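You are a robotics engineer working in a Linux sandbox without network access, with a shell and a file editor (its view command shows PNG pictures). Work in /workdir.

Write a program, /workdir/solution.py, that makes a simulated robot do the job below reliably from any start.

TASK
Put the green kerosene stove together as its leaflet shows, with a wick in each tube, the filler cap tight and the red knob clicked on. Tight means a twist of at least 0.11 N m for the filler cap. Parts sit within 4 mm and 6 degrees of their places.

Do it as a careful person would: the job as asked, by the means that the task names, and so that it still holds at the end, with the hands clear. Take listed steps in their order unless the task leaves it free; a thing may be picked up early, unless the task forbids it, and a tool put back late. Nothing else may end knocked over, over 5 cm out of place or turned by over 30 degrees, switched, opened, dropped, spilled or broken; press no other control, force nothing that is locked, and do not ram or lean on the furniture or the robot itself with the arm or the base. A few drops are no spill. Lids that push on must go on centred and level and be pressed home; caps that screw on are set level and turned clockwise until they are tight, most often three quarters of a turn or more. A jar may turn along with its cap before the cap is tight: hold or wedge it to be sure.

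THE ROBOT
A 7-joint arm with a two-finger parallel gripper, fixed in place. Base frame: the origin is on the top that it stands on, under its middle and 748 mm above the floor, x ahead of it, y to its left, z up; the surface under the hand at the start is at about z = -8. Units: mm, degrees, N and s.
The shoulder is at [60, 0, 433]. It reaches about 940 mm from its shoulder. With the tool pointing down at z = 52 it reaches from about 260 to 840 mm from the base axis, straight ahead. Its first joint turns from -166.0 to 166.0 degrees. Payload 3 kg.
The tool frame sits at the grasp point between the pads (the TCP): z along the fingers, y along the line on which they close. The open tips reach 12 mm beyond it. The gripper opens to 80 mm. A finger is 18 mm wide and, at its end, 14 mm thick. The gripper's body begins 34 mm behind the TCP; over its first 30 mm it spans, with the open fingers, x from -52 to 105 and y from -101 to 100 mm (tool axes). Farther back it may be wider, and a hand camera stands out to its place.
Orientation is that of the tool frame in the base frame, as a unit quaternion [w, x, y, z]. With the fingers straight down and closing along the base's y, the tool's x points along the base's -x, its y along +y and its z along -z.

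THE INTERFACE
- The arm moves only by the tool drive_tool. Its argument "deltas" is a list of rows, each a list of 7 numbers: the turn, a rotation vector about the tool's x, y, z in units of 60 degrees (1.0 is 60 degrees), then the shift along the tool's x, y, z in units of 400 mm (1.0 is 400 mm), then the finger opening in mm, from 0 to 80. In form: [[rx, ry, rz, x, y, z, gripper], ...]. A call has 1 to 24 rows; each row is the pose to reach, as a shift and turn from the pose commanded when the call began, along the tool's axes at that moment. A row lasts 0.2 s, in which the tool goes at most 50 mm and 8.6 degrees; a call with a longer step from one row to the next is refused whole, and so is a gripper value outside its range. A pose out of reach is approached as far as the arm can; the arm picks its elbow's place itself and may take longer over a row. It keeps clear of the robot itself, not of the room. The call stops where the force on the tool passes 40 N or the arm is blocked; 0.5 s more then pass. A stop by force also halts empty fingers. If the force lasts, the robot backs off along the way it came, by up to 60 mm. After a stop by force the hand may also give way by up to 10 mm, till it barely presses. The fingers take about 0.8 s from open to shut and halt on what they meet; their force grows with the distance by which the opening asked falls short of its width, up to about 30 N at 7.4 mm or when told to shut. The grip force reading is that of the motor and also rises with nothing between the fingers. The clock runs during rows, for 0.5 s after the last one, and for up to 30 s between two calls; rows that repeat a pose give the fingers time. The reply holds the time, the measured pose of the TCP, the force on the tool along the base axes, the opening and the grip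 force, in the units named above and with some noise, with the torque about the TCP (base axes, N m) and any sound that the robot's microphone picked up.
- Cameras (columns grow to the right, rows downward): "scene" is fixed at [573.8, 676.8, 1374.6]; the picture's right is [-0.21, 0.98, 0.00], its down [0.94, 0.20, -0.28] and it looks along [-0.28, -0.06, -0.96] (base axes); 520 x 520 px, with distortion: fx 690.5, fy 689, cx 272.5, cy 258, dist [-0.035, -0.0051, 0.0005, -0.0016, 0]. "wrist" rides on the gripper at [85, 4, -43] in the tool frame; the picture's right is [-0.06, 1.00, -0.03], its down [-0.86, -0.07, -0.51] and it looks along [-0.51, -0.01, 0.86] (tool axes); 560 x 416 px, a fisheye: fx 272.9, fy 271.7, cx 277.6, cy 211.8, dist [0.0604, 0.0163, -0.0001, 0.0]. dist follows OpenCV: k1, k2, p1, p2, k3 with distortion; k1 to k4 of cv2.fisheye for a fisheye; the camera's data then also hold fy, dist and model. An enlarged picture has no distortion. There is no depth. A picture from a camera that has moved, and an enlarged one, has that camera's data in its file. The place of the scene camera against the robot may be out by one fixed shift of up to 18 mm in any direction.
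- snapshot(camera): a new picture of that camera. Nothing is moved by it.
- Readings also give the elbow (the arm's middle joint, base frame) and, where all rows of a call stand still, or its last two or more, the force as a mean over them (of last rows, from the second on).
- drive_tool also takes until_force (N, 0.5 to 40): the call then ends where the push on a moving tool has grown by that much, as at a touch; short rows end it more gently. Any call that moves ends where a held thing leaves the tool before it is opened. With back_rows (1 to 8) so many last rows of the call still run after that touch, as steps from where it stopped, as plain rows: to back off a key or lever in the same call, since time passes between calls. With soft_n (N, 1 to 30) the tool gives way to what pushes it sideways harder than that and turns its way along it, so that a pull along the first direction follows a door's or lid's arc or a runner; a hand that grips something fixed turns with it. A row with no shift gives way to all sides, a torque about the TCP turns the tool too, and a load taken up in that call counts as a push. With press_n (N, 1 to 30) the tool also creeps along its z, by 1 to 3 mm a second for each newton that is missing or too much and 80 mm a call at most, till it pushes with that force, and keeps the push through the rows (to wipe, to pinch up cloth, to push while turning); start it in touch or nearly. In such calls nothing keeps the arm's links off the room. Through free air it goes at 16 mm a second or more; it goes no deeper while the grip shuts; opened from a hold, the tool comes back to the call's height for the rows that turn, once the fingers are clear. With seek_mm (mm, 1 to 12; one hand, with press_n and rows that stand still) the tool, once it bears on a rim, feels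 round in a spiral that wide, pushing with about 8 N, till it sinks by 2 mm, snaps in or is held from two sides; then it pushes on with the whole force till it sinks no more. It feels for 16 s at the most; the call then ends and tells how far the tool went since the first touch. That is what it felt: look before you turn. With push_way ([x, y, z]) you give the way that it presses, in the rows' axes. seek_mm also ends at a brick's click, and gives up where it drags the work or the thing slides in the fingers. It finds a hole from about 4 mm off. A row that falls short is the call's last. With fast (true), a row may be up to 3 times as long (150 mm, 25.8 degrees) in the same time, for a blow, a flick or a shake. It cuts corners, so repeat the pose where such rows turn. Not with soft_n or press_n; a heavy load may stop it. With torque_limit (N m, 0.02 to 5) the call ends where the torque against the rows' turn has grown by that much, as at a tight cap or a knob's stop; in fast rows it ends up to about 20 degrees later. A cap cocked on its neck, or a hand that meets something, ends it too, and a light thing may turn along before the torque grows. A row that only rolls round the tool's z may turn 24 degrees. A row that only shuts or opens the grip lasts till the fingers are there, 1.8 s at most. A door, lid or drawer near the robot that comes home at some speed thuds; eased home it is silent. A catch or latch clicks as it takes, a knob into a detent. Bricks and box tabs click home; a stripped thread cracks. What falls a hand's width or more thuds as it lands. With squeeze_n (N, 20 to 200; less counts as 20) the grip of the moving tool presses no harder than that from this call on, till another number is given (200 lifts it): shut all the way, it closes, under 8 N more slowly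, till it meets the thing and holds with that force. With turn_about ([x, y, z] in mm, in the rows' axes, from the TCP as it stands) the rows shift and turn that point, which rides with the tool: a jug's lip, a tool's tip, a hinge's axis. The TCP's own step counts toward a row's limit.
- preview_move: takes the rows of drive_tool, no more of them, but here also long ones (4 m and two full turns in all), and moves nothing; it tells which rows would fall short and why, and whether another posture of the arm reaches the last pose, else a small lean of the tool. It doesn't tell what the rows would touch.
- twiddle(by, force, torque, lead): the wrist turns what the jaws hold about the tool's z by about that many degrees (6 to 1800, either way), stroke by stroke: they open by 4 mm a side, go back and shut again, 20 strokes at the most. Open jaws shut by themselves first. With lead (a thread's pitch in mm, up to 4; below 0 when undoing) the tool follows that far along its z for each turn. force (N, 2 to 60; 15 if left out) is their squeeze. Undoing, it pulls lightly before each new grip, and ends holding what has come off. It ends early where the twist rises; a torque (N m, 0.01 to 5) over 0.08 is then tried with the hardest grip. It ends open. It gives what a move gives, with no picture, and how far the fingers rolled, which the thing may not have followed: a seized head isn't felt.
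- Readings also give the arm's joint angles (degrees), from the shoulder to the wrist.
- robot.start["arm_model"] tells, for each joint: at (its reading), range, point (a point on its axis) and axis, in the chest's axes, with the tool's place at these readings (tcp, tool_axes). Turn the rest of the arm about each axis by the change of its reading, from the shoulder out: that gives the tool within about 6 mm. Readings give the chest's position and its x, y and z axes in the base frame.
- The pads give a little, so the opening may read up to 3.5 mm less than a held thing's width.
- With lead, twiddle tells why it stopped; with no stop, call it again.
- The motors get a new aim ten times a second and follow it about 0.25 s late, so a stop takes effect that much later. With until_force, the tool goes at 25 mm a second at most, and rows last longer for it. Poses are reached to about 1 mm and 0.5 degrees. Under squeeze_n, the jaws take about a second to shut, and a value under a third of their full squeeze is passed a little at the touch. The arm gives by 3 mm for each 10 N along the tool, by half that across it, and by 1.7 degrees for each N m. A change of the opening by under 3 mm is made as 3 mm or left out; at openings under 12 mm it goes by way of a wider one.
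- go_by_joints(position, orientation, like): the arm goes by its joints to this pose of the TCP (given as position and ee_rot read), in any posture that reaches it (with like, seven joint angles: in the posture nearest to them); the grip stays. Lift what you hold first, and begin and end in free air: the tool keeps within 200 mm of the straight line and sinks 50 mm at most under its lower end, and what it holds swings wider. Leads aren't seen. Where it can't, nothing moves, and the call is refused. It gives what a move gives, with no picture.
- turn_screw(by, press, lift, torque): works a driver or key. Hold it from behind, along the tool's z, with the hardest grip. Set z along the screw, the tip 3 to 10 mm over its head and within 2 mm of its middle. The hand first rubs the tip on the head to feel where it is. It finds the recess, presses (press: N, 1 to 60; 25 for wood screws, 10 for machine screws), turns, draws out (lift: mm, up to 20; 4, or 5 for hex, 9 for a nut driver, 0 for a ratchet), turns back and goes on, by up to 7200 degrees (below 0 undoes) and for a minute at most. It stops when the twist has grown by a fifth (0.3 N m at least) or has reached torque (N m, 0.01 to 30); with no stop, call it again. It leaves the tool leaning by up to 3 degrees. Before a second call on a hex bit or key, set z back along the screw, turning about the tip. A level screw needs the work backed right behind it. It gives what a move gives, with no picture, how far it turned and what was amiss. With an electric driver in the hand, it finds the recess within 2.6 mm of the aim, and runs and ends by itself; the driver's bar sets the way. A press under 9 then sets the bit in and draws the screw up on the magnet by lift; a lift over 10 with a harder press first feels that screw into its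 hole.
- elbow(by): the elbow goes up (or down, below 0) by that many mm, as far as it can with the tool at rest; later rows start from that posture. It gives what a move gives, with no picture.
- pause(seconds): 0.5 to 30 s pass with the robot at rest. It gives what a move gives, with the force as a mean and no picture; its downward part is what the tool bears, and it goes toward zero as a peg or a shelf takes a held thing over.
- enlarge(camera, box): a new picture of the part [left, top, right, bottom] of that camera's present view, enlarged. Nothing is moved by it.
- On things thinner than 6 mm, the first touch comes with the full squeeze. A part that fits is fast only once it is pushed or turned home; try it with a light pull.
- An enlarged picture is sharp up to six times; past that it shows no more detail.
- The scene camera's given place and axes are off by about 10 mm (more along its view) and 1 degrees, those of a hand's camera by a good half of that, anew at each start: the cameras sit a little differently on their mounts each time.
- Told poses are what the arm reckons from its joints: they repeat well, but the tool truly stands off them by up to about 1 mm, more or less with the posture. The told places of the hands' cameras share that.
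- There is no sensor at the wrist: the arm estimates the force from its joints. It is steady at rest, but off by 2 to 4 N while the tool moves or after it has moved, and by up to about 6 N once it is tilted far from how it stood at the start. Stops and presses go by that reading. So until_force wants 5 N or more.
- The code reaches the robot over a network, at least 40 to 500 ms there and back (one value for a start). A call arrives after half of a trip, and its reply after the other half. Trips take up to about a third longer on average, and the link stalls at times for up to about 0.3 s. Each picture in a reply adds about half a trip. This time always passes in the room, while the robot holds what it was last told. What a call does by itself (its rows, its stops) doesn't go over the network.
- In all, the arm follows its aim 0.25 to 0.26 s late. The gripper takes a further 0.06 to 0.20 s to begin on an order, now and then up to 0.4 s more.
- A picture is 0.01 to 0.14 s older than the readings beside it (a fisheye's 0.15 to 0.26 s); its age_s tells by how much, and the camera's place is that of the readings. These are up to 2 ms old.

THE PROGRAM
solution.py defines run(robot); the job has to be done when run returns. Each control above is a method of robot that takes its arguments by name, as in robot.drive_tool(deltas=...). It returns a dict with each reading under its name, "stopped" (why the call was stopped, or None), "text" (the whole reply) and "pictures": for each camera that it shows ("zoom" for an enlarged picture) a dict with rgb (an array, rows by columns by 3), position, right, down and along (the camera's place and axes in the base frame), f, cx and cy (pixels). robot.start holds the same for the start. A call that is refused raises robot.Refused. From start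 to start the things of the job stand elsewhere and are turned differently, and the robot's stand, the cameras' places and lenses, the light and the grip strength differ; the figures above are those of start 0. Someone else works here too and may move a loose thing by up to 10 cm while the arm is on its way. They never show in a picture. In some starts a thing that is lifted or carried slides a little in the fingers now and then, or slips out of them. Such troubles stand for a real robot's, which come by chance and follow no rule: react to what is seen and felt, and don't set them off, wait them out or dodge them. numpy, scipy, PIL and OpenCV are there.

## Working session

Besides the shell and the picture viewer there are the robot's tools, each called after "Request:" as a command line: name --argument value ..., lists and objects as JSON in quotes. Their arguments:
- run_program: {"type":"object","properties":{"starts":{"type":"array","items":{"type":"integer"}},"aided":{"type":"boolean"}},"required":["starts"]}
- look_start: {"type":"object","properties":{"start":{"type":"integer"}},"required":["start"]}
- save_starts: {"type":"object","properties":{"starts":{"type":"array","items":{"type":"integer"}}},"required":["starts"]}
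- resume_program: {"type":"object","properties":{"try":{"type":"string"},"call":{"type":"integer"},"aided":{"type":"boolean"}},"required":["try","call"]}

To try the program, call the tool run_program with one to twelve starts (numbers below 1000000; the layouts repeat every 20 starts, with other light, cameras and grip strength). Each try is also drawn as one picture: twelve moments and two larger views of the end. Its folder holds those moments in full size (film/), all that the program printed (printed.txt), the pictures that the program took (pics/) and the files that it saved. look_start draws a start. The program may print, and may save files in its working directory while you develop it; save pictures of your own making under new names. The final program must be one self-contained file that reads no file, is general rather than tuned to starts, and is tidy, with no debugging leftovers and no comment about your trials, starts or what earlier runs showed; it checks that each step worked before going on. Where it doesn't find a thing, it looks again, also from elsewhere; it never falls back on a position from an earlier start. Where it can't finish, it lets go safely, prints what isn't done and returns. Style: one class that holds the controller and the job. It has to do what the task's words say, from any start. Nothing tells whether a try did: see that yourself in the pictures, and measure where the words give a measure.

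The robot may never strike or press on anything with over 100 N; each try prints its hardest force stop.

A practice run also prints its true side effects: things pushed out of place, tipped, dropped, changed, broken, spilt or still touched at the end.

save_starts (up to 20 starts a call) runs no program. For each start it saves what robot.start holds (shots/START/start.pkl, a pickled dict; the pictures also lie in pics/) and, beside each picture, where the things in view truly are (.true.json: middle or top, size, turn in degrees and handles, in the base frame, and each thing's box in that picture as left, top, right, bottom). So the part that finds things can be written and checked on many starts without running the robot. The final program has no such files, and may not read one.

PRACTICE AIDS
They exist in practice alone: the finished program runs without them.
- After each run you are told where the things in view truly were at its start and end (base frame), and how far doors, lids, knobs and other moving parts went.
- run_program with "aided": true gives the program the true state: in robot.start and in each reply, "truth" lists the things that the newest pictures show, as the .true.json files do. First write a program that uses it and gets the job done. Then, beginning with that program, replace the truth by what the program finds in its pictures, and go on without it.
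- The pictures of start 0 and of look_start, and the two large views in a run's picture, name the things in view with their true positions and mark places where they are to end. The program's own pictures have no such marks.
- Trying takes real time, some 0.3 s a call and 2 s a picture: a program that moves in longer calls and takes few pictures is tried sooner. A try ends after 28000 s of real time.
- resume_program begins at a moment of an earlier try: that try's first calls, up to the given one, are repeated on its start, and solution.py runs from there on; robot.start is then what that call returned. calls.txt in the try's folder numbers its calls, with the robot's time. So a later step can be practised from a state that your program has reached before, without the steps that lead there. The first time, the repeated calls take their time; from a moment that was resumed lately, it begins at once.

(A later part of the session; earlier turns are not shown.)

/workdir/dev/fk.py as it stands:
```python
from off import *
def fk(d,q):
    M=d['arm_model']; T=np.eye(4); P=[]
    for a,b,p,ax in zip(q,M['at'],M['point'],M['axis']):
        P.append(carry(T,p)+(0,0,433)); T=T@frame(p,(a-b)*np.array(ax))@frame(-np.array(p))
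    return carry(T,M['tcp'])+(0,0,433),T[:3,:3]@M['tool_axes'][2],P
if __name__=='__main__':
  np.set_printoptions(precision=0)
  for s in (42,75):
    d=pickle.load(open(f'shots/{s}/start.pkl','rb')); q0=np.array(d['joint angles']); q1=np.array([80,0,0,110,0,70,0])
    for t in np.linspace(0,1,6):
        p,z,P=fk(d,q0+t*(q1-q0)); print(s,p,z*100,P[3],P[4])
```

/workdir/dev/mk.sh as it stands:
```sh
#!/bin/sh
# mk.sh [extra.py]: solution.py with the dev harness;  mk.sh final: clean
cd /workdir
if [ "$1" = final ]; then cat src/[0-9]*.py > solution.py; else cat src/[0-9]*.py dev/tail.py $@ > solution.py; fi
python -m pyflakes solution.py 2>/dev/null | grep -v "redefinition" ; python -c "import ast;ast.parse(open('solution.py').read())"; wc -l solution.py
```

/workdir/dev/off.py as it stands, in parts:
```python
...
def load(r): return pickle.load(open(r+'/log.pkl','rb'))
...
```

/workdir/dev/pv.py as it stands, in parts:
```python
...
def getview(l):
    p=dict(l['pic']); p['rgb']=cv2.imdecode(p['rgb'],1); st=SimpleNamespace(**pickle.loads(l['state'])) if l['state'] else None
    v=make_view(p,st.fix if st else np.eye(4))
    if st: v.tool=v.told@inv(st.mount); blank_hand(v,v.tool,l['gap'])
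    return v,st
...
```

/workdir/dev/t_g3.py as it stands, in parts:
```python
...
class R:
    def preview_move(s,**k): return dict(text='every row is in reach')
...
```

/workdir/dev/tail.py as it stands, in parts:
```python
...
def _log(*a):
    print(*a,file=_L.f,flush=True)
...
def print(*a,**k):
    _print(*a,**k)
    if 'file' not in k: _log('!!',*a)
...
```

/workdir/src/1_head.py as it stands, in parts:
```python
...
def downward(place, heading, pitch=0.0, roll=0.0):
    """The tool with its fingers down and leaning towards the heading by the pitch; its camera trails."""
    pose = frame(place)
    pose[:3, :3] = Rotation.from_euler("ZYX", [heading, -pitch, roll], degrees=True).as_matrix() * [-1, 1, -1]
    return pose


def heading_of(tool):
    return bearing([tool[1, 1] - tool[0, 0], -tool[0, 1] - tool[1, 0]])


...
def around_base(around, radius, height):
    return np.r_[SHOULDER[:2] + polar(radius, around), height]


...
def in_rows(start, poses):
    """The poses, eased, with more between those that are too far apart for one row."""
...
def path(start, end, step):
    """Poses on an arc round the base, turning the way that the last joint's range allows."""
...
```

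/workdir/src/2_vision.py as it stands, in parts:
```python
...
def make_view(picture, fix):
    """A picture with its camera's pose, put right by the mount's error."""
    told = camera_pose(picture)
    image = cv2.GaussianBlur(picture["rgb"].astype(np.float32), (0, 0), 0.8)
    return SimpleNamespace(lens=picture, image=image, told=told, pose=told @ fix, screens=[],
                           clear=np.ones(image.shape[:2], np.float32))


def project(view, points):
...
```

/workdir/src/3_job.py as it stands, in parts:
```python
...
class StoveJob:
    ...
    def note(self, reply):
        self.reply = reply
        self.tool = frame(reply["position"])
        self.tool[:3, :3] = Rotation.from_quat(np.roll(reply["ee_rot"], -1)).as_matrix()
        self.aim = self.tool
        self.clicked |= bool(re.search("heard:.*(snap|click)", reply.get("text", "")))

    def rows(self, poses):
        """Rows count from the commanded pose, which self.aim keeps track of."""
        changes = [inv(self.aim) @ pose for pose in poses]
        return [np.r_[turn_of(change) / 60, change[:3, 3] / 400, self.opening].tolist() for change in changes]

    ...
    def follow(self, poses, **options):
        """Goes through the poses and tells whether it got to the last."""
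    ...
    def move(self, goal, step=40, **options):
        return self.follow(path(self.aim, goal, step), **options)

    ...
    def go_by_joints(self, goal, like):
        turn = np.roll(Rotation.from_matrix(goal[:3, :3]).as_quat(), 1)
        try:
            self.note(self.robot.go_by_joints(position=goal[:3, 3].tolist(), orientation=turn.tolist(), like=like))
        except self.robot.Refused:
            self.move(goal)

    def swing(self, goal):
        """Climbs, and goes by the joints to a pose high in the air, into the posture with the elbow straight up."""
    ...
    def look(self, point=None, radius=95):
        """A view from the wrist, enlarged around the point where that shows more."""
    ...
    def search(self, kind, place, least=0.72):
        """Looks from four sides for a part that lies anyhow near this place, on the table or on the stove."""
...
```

Request:
run_program --starts '[42,75]' --aided true

```text
start 42: the program ran to its end; ended at 10 s after 26 calls; force stops 0; side effects: none; picture: runs/028_start42/film.png
truly, at the start (base frame, mm): stove tank middle [86.0, 523.0, 55.0], turned 135.0 degrees; stove wick middle [80.0, 747.0, 30.0], turned 105.0 degrees; stove wick middle [52.0, 716.0, 30.0], turned 22.0 degrees; stove wick middle [49.0, 776.0, 30.0], turned 102.0 degrees; stove wick middle [21.0, 745.0, 30.0], turned 65.0 degrees; stove wick middle [19.0, 805.0, 30.0], turned -147.0 degrees; stove wick middle [-10.0, 774.0, 30.0], turned -26.0 degrees; inner flame sleeve middle [-130.0, 790.0, 39.0], turned -99.0 degrees; outer flame sleeve middle [-233.0, 744.0, 47.0], turned -140.0 degrees; flame spreader middle [404.0, 331.0, 11.0], turned 177.0 degrees; heat shield middle [-129.0, 613.0, 55.0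], turned -52.0 degrees; pot stand middle [196.0, 247.0, 69.0], turned 161.0 degrees; filler cap middle [242.0, 474.0, 5.0], turned -92.0 degrees; wick knob middle [365.0, 456.0, 6.0], turned -44.0 degrees; stove leaflet middle [-233.0, 445.0, 129.0], turned 135.0 degrees
truly, at the end (base frame, mm): stove tank middle [86.0, 523.0, 55.0], turned 135.0 degrees; stove wick middle [80.0, 747.0, 30.0], turned 105.0 degrees; stove wick middle [52.0, 716.0, 30.0], turned 22.0 degrees; stove wick middle [49.0, 776.0, 30.0], turned 102.0 degrees; stove wick middle [21.0, 745.0, 30.0], turned 65.0 degrees; stove wick middle [19.0, 805.0, 30.0], turned -147.0 degrees; stove wick middle [-10.0, 774.0, 30.0], turned -26.0 degrees; inner flame sleeve middle [-130.0, 790.0, 39.0], turned -99.0 degrees; outer flame sleeve middle [-233.0, 744.0, 47.0], turned -140.0 degrees; flame spreader middle [404.0, 331.0, 11.0], turned 177.0 degrees; heat shield middle [-129.0, 613.0, 55.0], turned -52.0 degrees; pot stand middle [196.0, 247.0, 69.0], turned 161.0 degrees; filler cap middle [242.0, 474.0, 5.0], turned -92.0 degrees; wick knob middle [365.0, 456.0, 6.0], turned -44.0 degrees; stove leaflet middle [-233.0, 445.0, 129.0], turned 135.0 degrees

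start 75: the program ran to its end; ended at 10 s after 26 calls; force stops 0; side effects: none; picture: runs/028_start75/film.png
truly, at the start (base frame, mm): stove tank middle [142.0, 481.0, 50.0], turned 122.0 degrees; stove wick middle [96.0, 753.0, 24.0], turned 82.0 degrees; stove wick middle [85.0, 712.0, 24.0], turned 8.0 degrees; stove wick middle [55.0, 764.0, 24.0], turned 123.0 degrees; stove wick middle [43.0, 723.0, 24.0], turned -45.0 degrees; stove wick middle [14.0, 776.0, 24.0], turned -41.0 degrees; stove wick middle [2.0, 735.0, 24.0], turned 154.0 degrees; inner flame sleeve middle [-119.0, 772.0, 34.0], turned 30.0 degrees; outer flame sleeve middle [-182.0, 682.0, 42.0], turned 151.0 degrees; flame spreader middle [310.0, 376.0, 5.0], turned 173.0 degrees; heat shield middle [-28.0, 614.0, 49.0], turned 121.0 degrees; pot stand middle [242.0, 226.0, 64.0], turned 40.0 degrees; filler cap middle [316.0, 559.0, -1.0], turned 143.0 degrees; wick knob middle [255.0, 629.0, 0.0], turned -128.0 degrees; stove leaflet middle [-164.0, 411.0, 117.0], turned 139.0 degrees; folded t-shirt middle [-445.0, 308.0, 32.0], turned -39.0 degrees
truly, at the end (base frame, mm): stove tank middle [142.0, 481.0, 50.0], turned 122.0 degrees; stove wick middle [96.0, 753.0, 24.0], turned 82.0 degrees; stove wick middle [85.0, 712.0, 24.0], turned 8.0 degrees; stove wick middle [55.0, 764.0, 24.0], turned 123.0 degrees; stove wick middle [43.0, 723.0, 24.0], turned -45.0 degrees; stove wick middle [14.0, 776.0, 24.0], turned -41.0 degrees; stove wick middle [2.0, 735.0, 24.0], turned 154.0 degrees; inner flame sleeve middle [-119.0, 772.0, 34.0], turned 30.0 degrees; outer flame sleeve middle [-182.0, 682.0, 42.0], turned 151.0 degrees; flame spreader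 middle [310.0, 376.0, 5.0], turned 173.0 degrees; heat shield middle [-28.0, 614.0, 49.0], turned 121.0 degrees; pot stand middle [242.0, 226.0, 64.0], turned 40.0 degrees; filler cap middle [316.0, 559.0, -1.0], turned 143.0 degrees; wick knob middle [255.0, 629.0, 0.0], turned -128.0 degrees; stove leaflet middle [-164.0, 411.0, 117.0], turned 139.0 degrees
```

```bash
cd /workdir && tail -n 30 runs/027*/dev.txt | cut -c1-140
```

```text
tail: cannot open 'runs/027*/dev.txt' for reading: No such file or directory
```

```bash
cd /workdir && tail -qn 40 runs/028*/dev.txt | grep -v "follow" | cut -c1-120 | sed 's/it found no way there;/NO/' | tr '\n' '|'; python - <<'E'
import cv2,glob,numpy as np
ims=[cv2.imread(f'/workdir/shots/{s}/pics/000_scene.png') for s in (75,100,87)]
cv2.imwrite('/workdir/v/a.png',np.hstack([cv2.resize(i,(400,400)) for i in ims]))
E
```

```text
direct NO|t0.03 NO|t0.06 NO|t0.10 NO|t0.15 NO|t0.20 NO|t0.30 NO|t0.40 NO|t0.60 NO|t0.80 NO|t1.00 NO|[80, -30, 0, 150, 0, 60, 0] NO|[114, 0, 0, 130, 0, 50, 75] NO|[114, 40, 0, 60, 0, 120, 75] NO|[0, 0, 0, 110, 0, 70, 0] NO|[150, 0, 0, 110, 0, 70, 0] NO|any NO|120 560 True [-219  484  399] [ 16 -55  83 114  56  81  83] [-209    5  618]|direct NO|120 680 False [-274  580  399] [ -7 -83  73  86  84 106  84] [-238  121  491]|direct NO|100 680 False [-275  580  399] [ -7 -83  74  86  84 106  84] [-237  120  491]|direct NO|80 680 False [-275  580  399] [ -7 -83  74  86  84 106  84] [-237  120  491]|direct NO|real 20.086089611053467 cpu 0.357778903|direct NO|t0.03 NO|t0.06 NO|t0.10 NO|t0.15 NO|t0.20 NO|t0.30 NO|t0.40 NO|t0.60 NO|t0.80 NO|t1.00 NO|[80, -30, 0, 150, 0, 60, 0] NO|[114, 0, 0, 130, 0, 50, 75] NO|[114, 40, 0, 60, 0, 120, 75] NO|[0, 0, 0, 110, 0, 70, 0] NO|[150, 0, 0, 110, 0, 70, 0] NO|any NO|120 560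 True [-220  484  400] [ 17 -51  85 114  52  78  85] [-196    6  636]|direct NO|120 680 False [-274  579  399] [ -7 -83  73  86  84 106  84] [-238  119  490]|direct NO|100 680 False [-274  579  399] [ -7 -83  73  86  84 106  84] [-238  119  489]|direct NO|80 680 False [-274  579  399] [ -7 -83  73  86  84 106  84] [-238  119  489]|direct NO|real 18.827152252197266 cpu 0.400662041|
```

View /workdir/v/a.png

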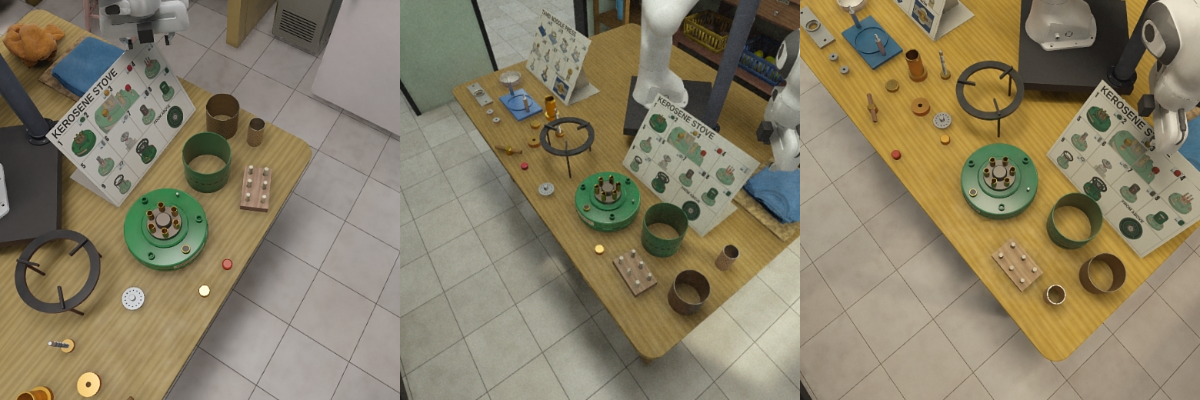

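```bash
cd /workdir && cat > /tmp/m.py <<'E'
import sys; sys.path.insert(0,'dev')
from fk import *
np.set_printoptions(precision=0)
for s,px in ((75,(38,130)),(100,(322,105)),(87,(322,80)),(42,(120,68))):
    d=pickle.load(open(f'shots/{s}/start.pkl','rb')); v=make_view(d['pictures']['scene'],np.eye(4))
    print(s,least_squares(lambda x:project(v,np.r_[x,10])-np.array(px)*1.3,[0,200]).x, v.pose[:3,3])
d=pickle.load(open(f'shots/42/start.pkl','rb'))
for q in (d['joint angles'],[24.3,-79.1,70.7,146,68,91.5,56.1],[-7,-83,73,86,84,106,84],[16,-55,83,114,56,81,83],[104,43,54,70,-24,118,17]):
    p,z,P=fk(d,q); print(p,'j3',P[2],'el',P[3],'wr',P[4])
E
python /tmp/m.py; grep -m2 "follow" runs/028_start75/dev.txt | tail -1 | cut -c90-400;  grep -m3 "out of reach" runs/028_start75/dev.txt | cut -c90-400
```

```text
75 [-242.  135.] [493. 556. 992.]
100 [-277.  -69.] [  79. 1110.  861.]
87 [-182.  152.] [169. 867. 971.]
42 [-212.  140.] [ 450.  709. 1010.]
[-83. 325. 322.] j3 [ -95. -193.  630.] el [-140. -129.  657.] wr [-106.  241.  529.]
[-52. 379. 353.] j3 [-223. -128.  493.] el [-250.  -55.  520.] wr [-100.  306.  560.]
[-281.  578.  413.] j3 [-251.   38.  472.] el [-239.  116.  495.] wr [-289.  486.  618.]
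[-212.  492.  409.] j3 [-189.  -71.  614.] el [-206.    9.  623.] wr [-221.  401.  615.]
[-370.  384.  434.] j3 [  8. 209. 664.] el [-65. 227. 631.] wr [-396.  439.  650.]
-84,74,84,106,84 out of reach, approached as far as the arm can: row 4 (row 4: the arm would meet the robot's body; short by 10.0 mm and 0.0 degrees)
-84,74,84,106,84 out of reach, approached as far as the arm can: row 4 (row 4: the arm would meet the robot's body; short by 10.0 mm and 0.0 degrees)
-84,74,85,106,84 out of reach, approached as far as the arm can: row 1 (row 1: the arm would meet the robot's body; short by 39.0 mm and 0.0 degrees)
j-8,-84,74,85,106,84 out of reach, approached as far as the arm can: row 1 (row 1: the arm would meet the robot's body; short by 39.0 mm and 0.0 degrees)
```

```bash
cd /workdir && cat > dev/x6.py <<'E'
def _main(j):
    r=j.robot
    for place,h,p in (((250,520,520),-130,55),((420,200,560),175,55)):
        g=downward(place,h,p); turn = np.roll(Rotation.from_matrix(g[:3, :3]).as_quat(), 1)
        try: j.note(r.go_by_joints(position=list(place), orientation=turn.tolist()))
        except r.Refused as e: j.move(g)
        j.look()
E
dev/mk.sh dev/x6.py
```

```text
1621 solution.py
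```

Request:
run_program --starts '[2]' --aided true

```text
start 2: the program ran to its end; ended at 9 s after 5 calls; force stops 0; side effects: none; picture: runs/029_start2/film.png
truly, at the start (base frame, mm): stove tank middle [86.0, 523.0, 55.0], turned 135.0 degrees; stove wick middle [80.0, 747.0, 30.0], turned 105.0 degrees; stove wick middle [52.0, 716.0, 30.0], turned 22.0 degrees; stove wick middle [49.0, 776.0, 30.0], turned 102.0 degrees; stove wick middle [21.0, 745.0, 30.0], turned 65.0 degrees; stove wick middle [19.0, 805.0, 30.0], turned -147.0 degrees; stove wick middle [-10.0, 774.0, 30.0], turned -26.0 degrees; inner flame sleeve middle [-130.0, 790.0, 39.0], turned -99.0 degrees; outer flame sleeve middle [-233.0, 744.0, 47.0], turned -140.0 degrees; flame spreader middle [404.0, 331.0, 11.0], turned 177.0 degrees; heat shield middle [-129.0, 613.0, 55.0], turned -52.0 degrees; pot stand middle [196.0, 247.0, 69.0], turned 161.0 degrees; filler cap middle [242.0, 474.0, 5.0], turned -92.0 degrees; wick knob middle [365.0, 456.0, 6.0], turned -44.0 degrees; plunger middle [367.0, 164.0, 61.0], turned 92.0 degrees; barrel lid middle [353.0, 237.0, 6.0], turned 100.0 degrees
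truly, at the end (base frame, mm): stove tank middle [86.0, 523.0, 55.0], turned 135.0 degrees; stove wick middle [80.0, 747.0, 30.0], turned 105.0 degrees; stove wick middle [52.0, 716.0, 30.0], turned 22.0 degrees; stove wick middle [49.0, 776.0, 30.0], turned 102.0 degrees; stove wick middle [21.0, 745.0, 30.0], turned 65.0 degrees; stove wick middle [19.0, 805.0, 30.0], turned -147.0 degrees; stove wick middle [-10.0, 774.0, 30.0], turned -26.0 degrees; inner flame sleeve middle [-130.0, 790.0, 39.0], turned -99.0 degrees; outer flame sleeve middle [-233.0, 744.0, 47.0], turned -140.0 degrees; flame spreader middle [404.0, 331.0, 11.0], turned 177.0 degrees; heat shield middle [-129.0, 613.0, 55.0], turned -52.0 degrees; pot stand middle [196.0, 247.0, 69.0], turned 161.0 degrees; filler cap middle [242.0, 474.0, 5.0], turned -92.0 degrees; wick knob middle [365.0, 456.0, 6.0], turned -44.0 degrees
```

```bash
cd /workdir && R=$(ls -d runs/*_start2 | tail -1); cut -c1-150 $R/dev.txt; python dev/pv.py $R 2 1 2
```

```text
2 t6  go_by_joints [249.9 520.1 519.4] h-130 F [-0.4 -1.7 -0.6] Mz -0.1 g 80.0 0.0 el585,-68 j45,51,43,-1,144,-140
4 t9  go_by_joints [419.9 199.5 560.3] h175 F [-2.7 -1.8 -0.6] Mz -0.11 g 80.0 0.1 el741,-25 j11,5,6,23,128,-151
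real 12.677107095718384 cpu 0.438488087
```

View /workdir/v/a.png

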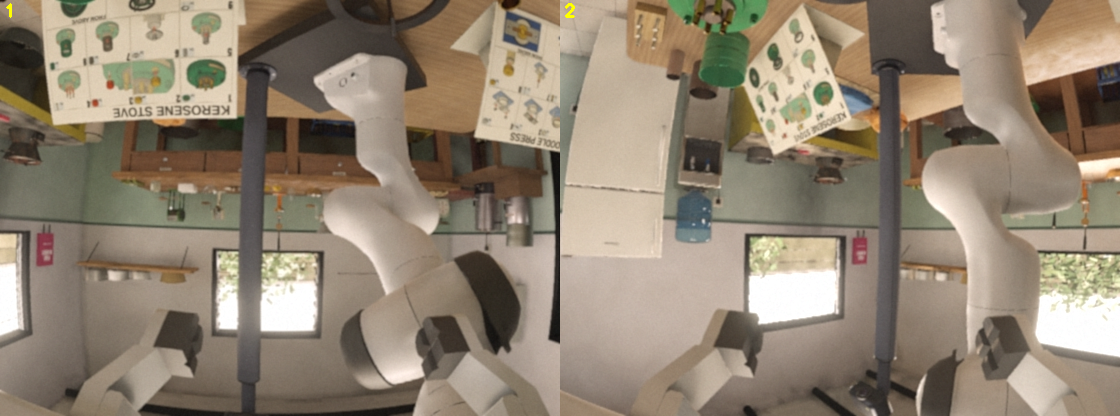

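```bash
cd /workdir && cat > /tmp/m.py <<'E'
import sys; sys.path.insert(0,'dev')
from fk import *
from pv import *
np.set_printoptions(precision=0)
L=load('runs/029_start2')['pics']; V=[getview(L[i])[0] for i in (1,2)]
for px in (((258,70),(328,66)),((248,382),(325,360))):
    r=least_squares(lambda x:np.concatenate([project(v,x)-p for v,p in zip(V,px)]),[-200,150,300]); print(r.x,r.fun)
d=pickle.load(open(f'shots/42/start.pkl','rb'))
def seg(a,b,m):
    t=np.clip((m-a[:2])@(b-a)[:2]/((b-a)[:2]@(b-a)[:2]),0,1); p=a+t*(b-a); return norm(p[:2]-m)*np.sign((b-a)[0]*(m-a[:2])[1]-(b-a)[1]*(m-a[:2])[0])
for q in (d['joint angles'],[7.5,-48.2,104,114.1,53.6,64,87.3],[24.3,-79.1,70.7,146,68,91.5,56.1],[-7,-83,73,86,84,106,84],[16,-55,83,114,56,81,83],[104,43,54,70,-24,118,17],[112,32,9,66,-3,114,2]):
    p,z,P=fk(d,q); print(p,'el',P[3],'wr',P[4],round(seg(P[1],P[3],r.x[:2])),round(seg(P[3],P[4],r.x[:2])))
E
python /tmp/m.py
```

```text
[-158.  157.   96.] [-0.  2. -0. -2.]
[-166.  162.  825.] [-0. -1. -0.  1.]
[-83. 325. 322.] el [-140. -129.  657.] wr [-106.  241.  529.] -259 52
[-243.  505.  298.] el [-197.   47.  629.] wr [-247.  416.  505.] -119 -47
[-52. 379. 353.] el [-250.  -55.  520.] wr [-100.  306.  560.] -199 5
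[-281.  578.  413.] el [-239.  116.  495.] wr [-289.  486.  618.] -69 -79
[-212.  492.  409.] el [-206.    9.  623.] wr [-221.  401.  615.] -154 -46
[-370.  384.  434.] el [-65. 227. 631.] wr [-396.  439.  650.] 119 109
[-221.  523.  466.] el [-41. 215. 658.] wr [-232.  556.  688.] 136 135
```

```bash
cd /workdir; cat > dev/x6.py <<'E'
def _main(j):
    r=j.robot.r; h0=heading_of(j.tool); good=[]
    for z in (320,450,600):
      for xy in ((100,300),(200,250),(200,350),(150,450),(150,550)):
        line=''
        for dh in (-60,0,70,140):
            g=downward((*xy,z),h0+dh); P=in_rows(j.aim,[g]); t=r.preview_move(deltas=j.rows(P[:24]))['text']
            ok='every row is in' in t; m=re.search(r'rows? (\d+)',t); line+=' OK' if ok else ' %s/%d'%(m and m[1],len(P))
            if ok: good.append(g)
        _log(z,xy,line)
    _log(t[:500])
    if good:
        j.follow([good[0]]); j.swing(downward(around_base(70,500,450),70))
E
dev/mk.sh dev/x6.py
```

```text
1627 solution.py
```

Request:
run_program --starts '[42,75]' --aided true

```text
start 42: the program ran to its end; ended at 10 s after 61 calls; force stops 0; side effects: none; picture: runs/030_start42/film.png
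truly, at the start (base frame, mm): stove tank middle [86.0, 523.0, 55.0], turned 135.0 degrees; stove wick middle [80.0, 747.0, 30.0], turned 105.0 degrees; stove wick middle [52.0, 716.0, 30.0], turned 22.0 degrees; stove wick middle [49.0, 776.0, 30.0], turned 102.0 degrees; stove wick middle [21.0, 745.0, 30.0], turned 65.0 degrees; stove wick middle [19.0, 805.0, 30.0], turned -147.0 degrees; stove wick middle [-10.0, 774.0, 30.0], turned -26.0 degrees; inner flame sleeve middle [-130.0, 790.0, 39.0], turned -99.0 degrees; outer flame sleeve middle [-233.0, 744.0, 47.0], turned -140.0 degrees; flame spreader middle [404.0, 331.0, 11.0], turned 177.0 degrees; heat shield middle [-129.0, 613.0, 55.0], turned -52.0 degrees; pot stand middle [196.0, 247.0, 69.0], turned 161.0 degrees; filler cap middle [242.0, 474.0, 5.0], turned -92.0 degrees; wick knob middle [365.0, 456.0, 6.0], turned -44.0 degrees; stove leaflet middle [-233.0, 445.0, 129.0], turned 135.0 degrees
truly, at the end (base frame, mm): stove tank middle [86.0, 523.0, 55.0], turned 135.0 degrees; stove wick middle [80.0, 747.0, 30.0], turned 105.0 degrees; stove wick middle [52.0, 716.0, 30.0], turned 22.0 degrees; stove wick middle [49.0, 776.0, 30.0], turned 102.0 degrees; stove wick middle [21.0, 745.0, 30.0], turned 65.0 degrees; stove wick middle [19.0, 805.0, 30.0], turned -147.0 degrees; stove wick middle [-10.0, 774.0, 30.0], turned -26.0 degrees; inner flame sleeve middle [-130.0, 790.0, 39.0], turned -99.0 degrees; outer flame sleeve middle [-233.0, 744.0, 47.0], turned -140.0 degrees; flame spreader middle [404.0, 331.0, 11.0], turned 177.0 degrees; heat shield middle [-129.0, 613.0, 55.0], turned -52.0 degrees; pot stand middle [196.0, 247.0, 69.0], turned 161.0 degrees; filler cap middle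 [242.0, 474.0, 5.0], turned -92.0 degrees; wick knob middle [365.0, 456.0, 6.0], turned -44.0 degrees; stove leaflet middle [-233.0, 445.0, 129.0], turned 135.0 degrees

start 75: the program ran to its end; ended at 12 s after 61 calls; force stops 0; side effects: none; picture: runs/030_start75/film.png
truly, at the start (base frame, mm): stove tank middle [142.0, 481.0, 50.0], turned 122.0 degrees; stove wick middle [96.0, 753.0, 24.0], turned 82.0 degrees; stove wick middle [85.0, 712.0, 24.0], turned 8.0 degrees; stove wick middle [55.0, 764.0, 24.0], turned 123.0 degrees; stove wick middle [43.0, 723.0, 24.0], turned -45.0 degrees; stove wick middle [14.0, 776.0, 24.0], turned -41.0 degrees; stove wick middle [2.0, 735.0, 24.0], turned 154.0 degrees; inner flame sleeve middle [-119.0, 772.0, 34.0], turned 30.0 degrees; outer flame sleeve middle [-182.0, 682.0, 42.0], turned 151.0 degrees; flame spreader middle [310.0, 376.0, 5.0], turned 173.0 degrees; heat shield middle [-28.0, 614.0, 49.0], turned 121.0 degrees; pot stand middle [242.0, 226.0, 64.0], turned 40.0 degrees; filler cap middle [316.0, 559.0, -1.0], turned 143.0 degrees; wick knob middle [255.0, 629.0, 0.0], turned -128.0 degrees; stove leaflet middle [-164.0, 411.0, 117.0], turned 139.0 degrees; folded t-shirt middle [-445.0, 308.0, 32.0], turned -39.0 degrees
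truly, at the end (base frame, mm): stove tank middle [142.0, 481.0, 50.0], turned 122.0 degrees; stove wick middle [96.0, 753.0, 24.0], turned 82.0 degrees; stove wick middle [85.0, 712.0, 24.0], turned 8.0 degrees; stove wick middle [55.0, 764.0, 24.0], turned 123.0 degrees; stove wick middle [43.0, 723.0, 24.0], turned -45.0 degrees; stove wick middle [14.0, 776.0, 24.0], turned -41.0 degrees; stove wick middle [2.0, 735.0, 24.0], turned 154.0 degrees; inner flame sleeve middle [-119.0, 772.0, 34.0], turned 30.0 degrees; outer flame sleeve middle [-182.0, 682.0, 42.0], turned 151.0 degrees; flame spreader middle [310.0, 376.0, 5.0], turned 173.0 degrees; heat shield middle [-28.0, 614.0, 49.0], turned 121.0 degrees; pot stand middle [242.0, 226.0, 64.0], turned 40.0 degrees; filler cap middle [316.0, 559.0, -1.0], turned 143.0 degrees; wick knob middle [255.0, 629.0, 0.0], turned -128.0 degrees; stove leaflet middle [-164.0, 411.0, 117.0], turned 139.0 degrees; folded t-shirt middle [-445.0, 308.0, 32.0], turned -39.0 degrees
```

```bash
cd /workdir && cat runs/030*/dev.txt | cut -c1-500
```

```text
320 (100, 300)  4/8 2/4 4/9 8/18
320 (200, 250)  3/8 2/7 3/9 5/18
320 (200, 350)  2/8 2/6 3/9 5/18
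320 (150, 450)  2/8 2/6 3/9 5/18
320 (150, 550)  2/8 2/7 2/9 4/18
450 (100, 300)  4/8 2/5 4/9 7/18
450 (200, 250)  3/8 2/7 3/9 5/18
450 (200, 350)  2/8 2/7 3/9 5/18
450 (150, 450)  2/8 2/7 3/9 5/18
450 (150, 550)  2/8 2/8 2/9 4/18
600 (100, 300)  4/8 3/7 4/9 7/18
600 (200, 250)  3/9 3/9 3/9 5/18
600 (200, 350)  3/9 3/9 2/9 5/18
600 (150, 450)  2/8 2/8 2/9 4/18
600 (150, 550)  2/9 2/9 2/9 4/18
would fall short: row 4, 5, 6, 7, 8, 9, 10, 11, 12, 13, 14, 15, 16, 17, 18 (row 4: the arm would meet the robot's body; short by 23.0 mm and 8.0 degrees; another posture of the arm reaches the last pose)
real 21.430654048919678 cpu 0.47067443
320 (100, 300)  6/9 6/9 6/9 11/18
320 (200, 250)  5/11 5/11 5/11 8/18
320 (200, 350)  5/10 5/10 5/10 8/18
320 (150, 450)  6/9 6/9 6/9 10/18
320 (150, 550)  6/9 6/9 6/9 11/18
450 (100, 300)  5/9 5/9 5/9 10/18
450 (200, 250)  6/12 6/12 6/12 8/18
450 (200, 350)  5/11 5/11 5/11 8/18
450 (150, 450)  5/9 6/9 5/9 10/18
450 (150, 550)  5/9 6/9 6/9 11/18
600 (100, 300)  6/11 6/11 6/11 10/18
600 (200, 250)  6/13 6/13 6/13 8/18
600 (200, 350)  5/12 5/12 5/12 8/18
600 (150, 450)  7/11 7/11 6/11 11/18
600 (150, 550)  6/11 6/11 6/11 10/18
would fall short: row 10, 11, 12, 13, 14, 15, 16, 17, 18 (row 10: the arm would meet the robot's body; short by 27.0 mm and 7.0 degrees; another posture of the arm reaches the last pose)
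real 21.63390851020813 cpu 0.508407064
```

```bash
cd /workdir && ls dev src && cat dev/mk.sh && wc -l src/*
```

```text
dev:
ba003.pkl
base.py
cal.pkl
cases
e1.py
e2.py
e3.py
e4.py
e5.py
e6.py
e7.py
ed.py
ev.sh
fit0.py
fk.py
fl.py
g1.py
g2.py
h.py
lg.py
mk.sh
mont.py
mt.py
mv.py
off.py
p1.py
p10.py
p11.py
p12.py
p13.py
p14.py
p15.py
p16.py
p17.py
p18.py
p19.py
p2.py
p20.py
p21.py
p3.py
p4.py
p5.py
p6.py
p7.py
p8.py
p9.py
pv.py
rs.sh
sm.sh
src_v0
src_v1
src_v2
t_53.py
t_b.py
t_c.py
t_cal.py
t_cl.py
t_f.py
t_f2.py
t_f3.py
t_find.py
t_fp.py
t_g.py
t_g2.py
t_g3.py
t_h.py
t_m.py
t_mem.py
t_mv.py
t_n.py
t_ob.py
t_s.py
t_sd.py
t_st.py
t_w.py
t_wc.py
t_we.py
t_x.py
tab.py
tail.py
tb.sh
top.py
x1.py
x2.py
x3.py
x4.py
x5.py
x6.py

src:
1_head.py
2_vision.py
3_job.py
#!/bin/sh
# mk.sh [extra.py]: solution.py with the dev harness;  mk.sh final: clean
cd /workdir
if [ "$1" = final ]; then cat src/[0-9]*.py > solution.py; else cat src/[0-9]*.py dev/tail.py $@ > solution.py; fi
python -m pyflakes solution.py 2>/dev/null | grep -v "redefinition" ; python -c "import ast;ast.parse(open('solution.py').read())"; wc -l solution.py
  298 src/1_head.py
  492 src/2_vision.py
  734 src/3_job.py
 1524 total
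```

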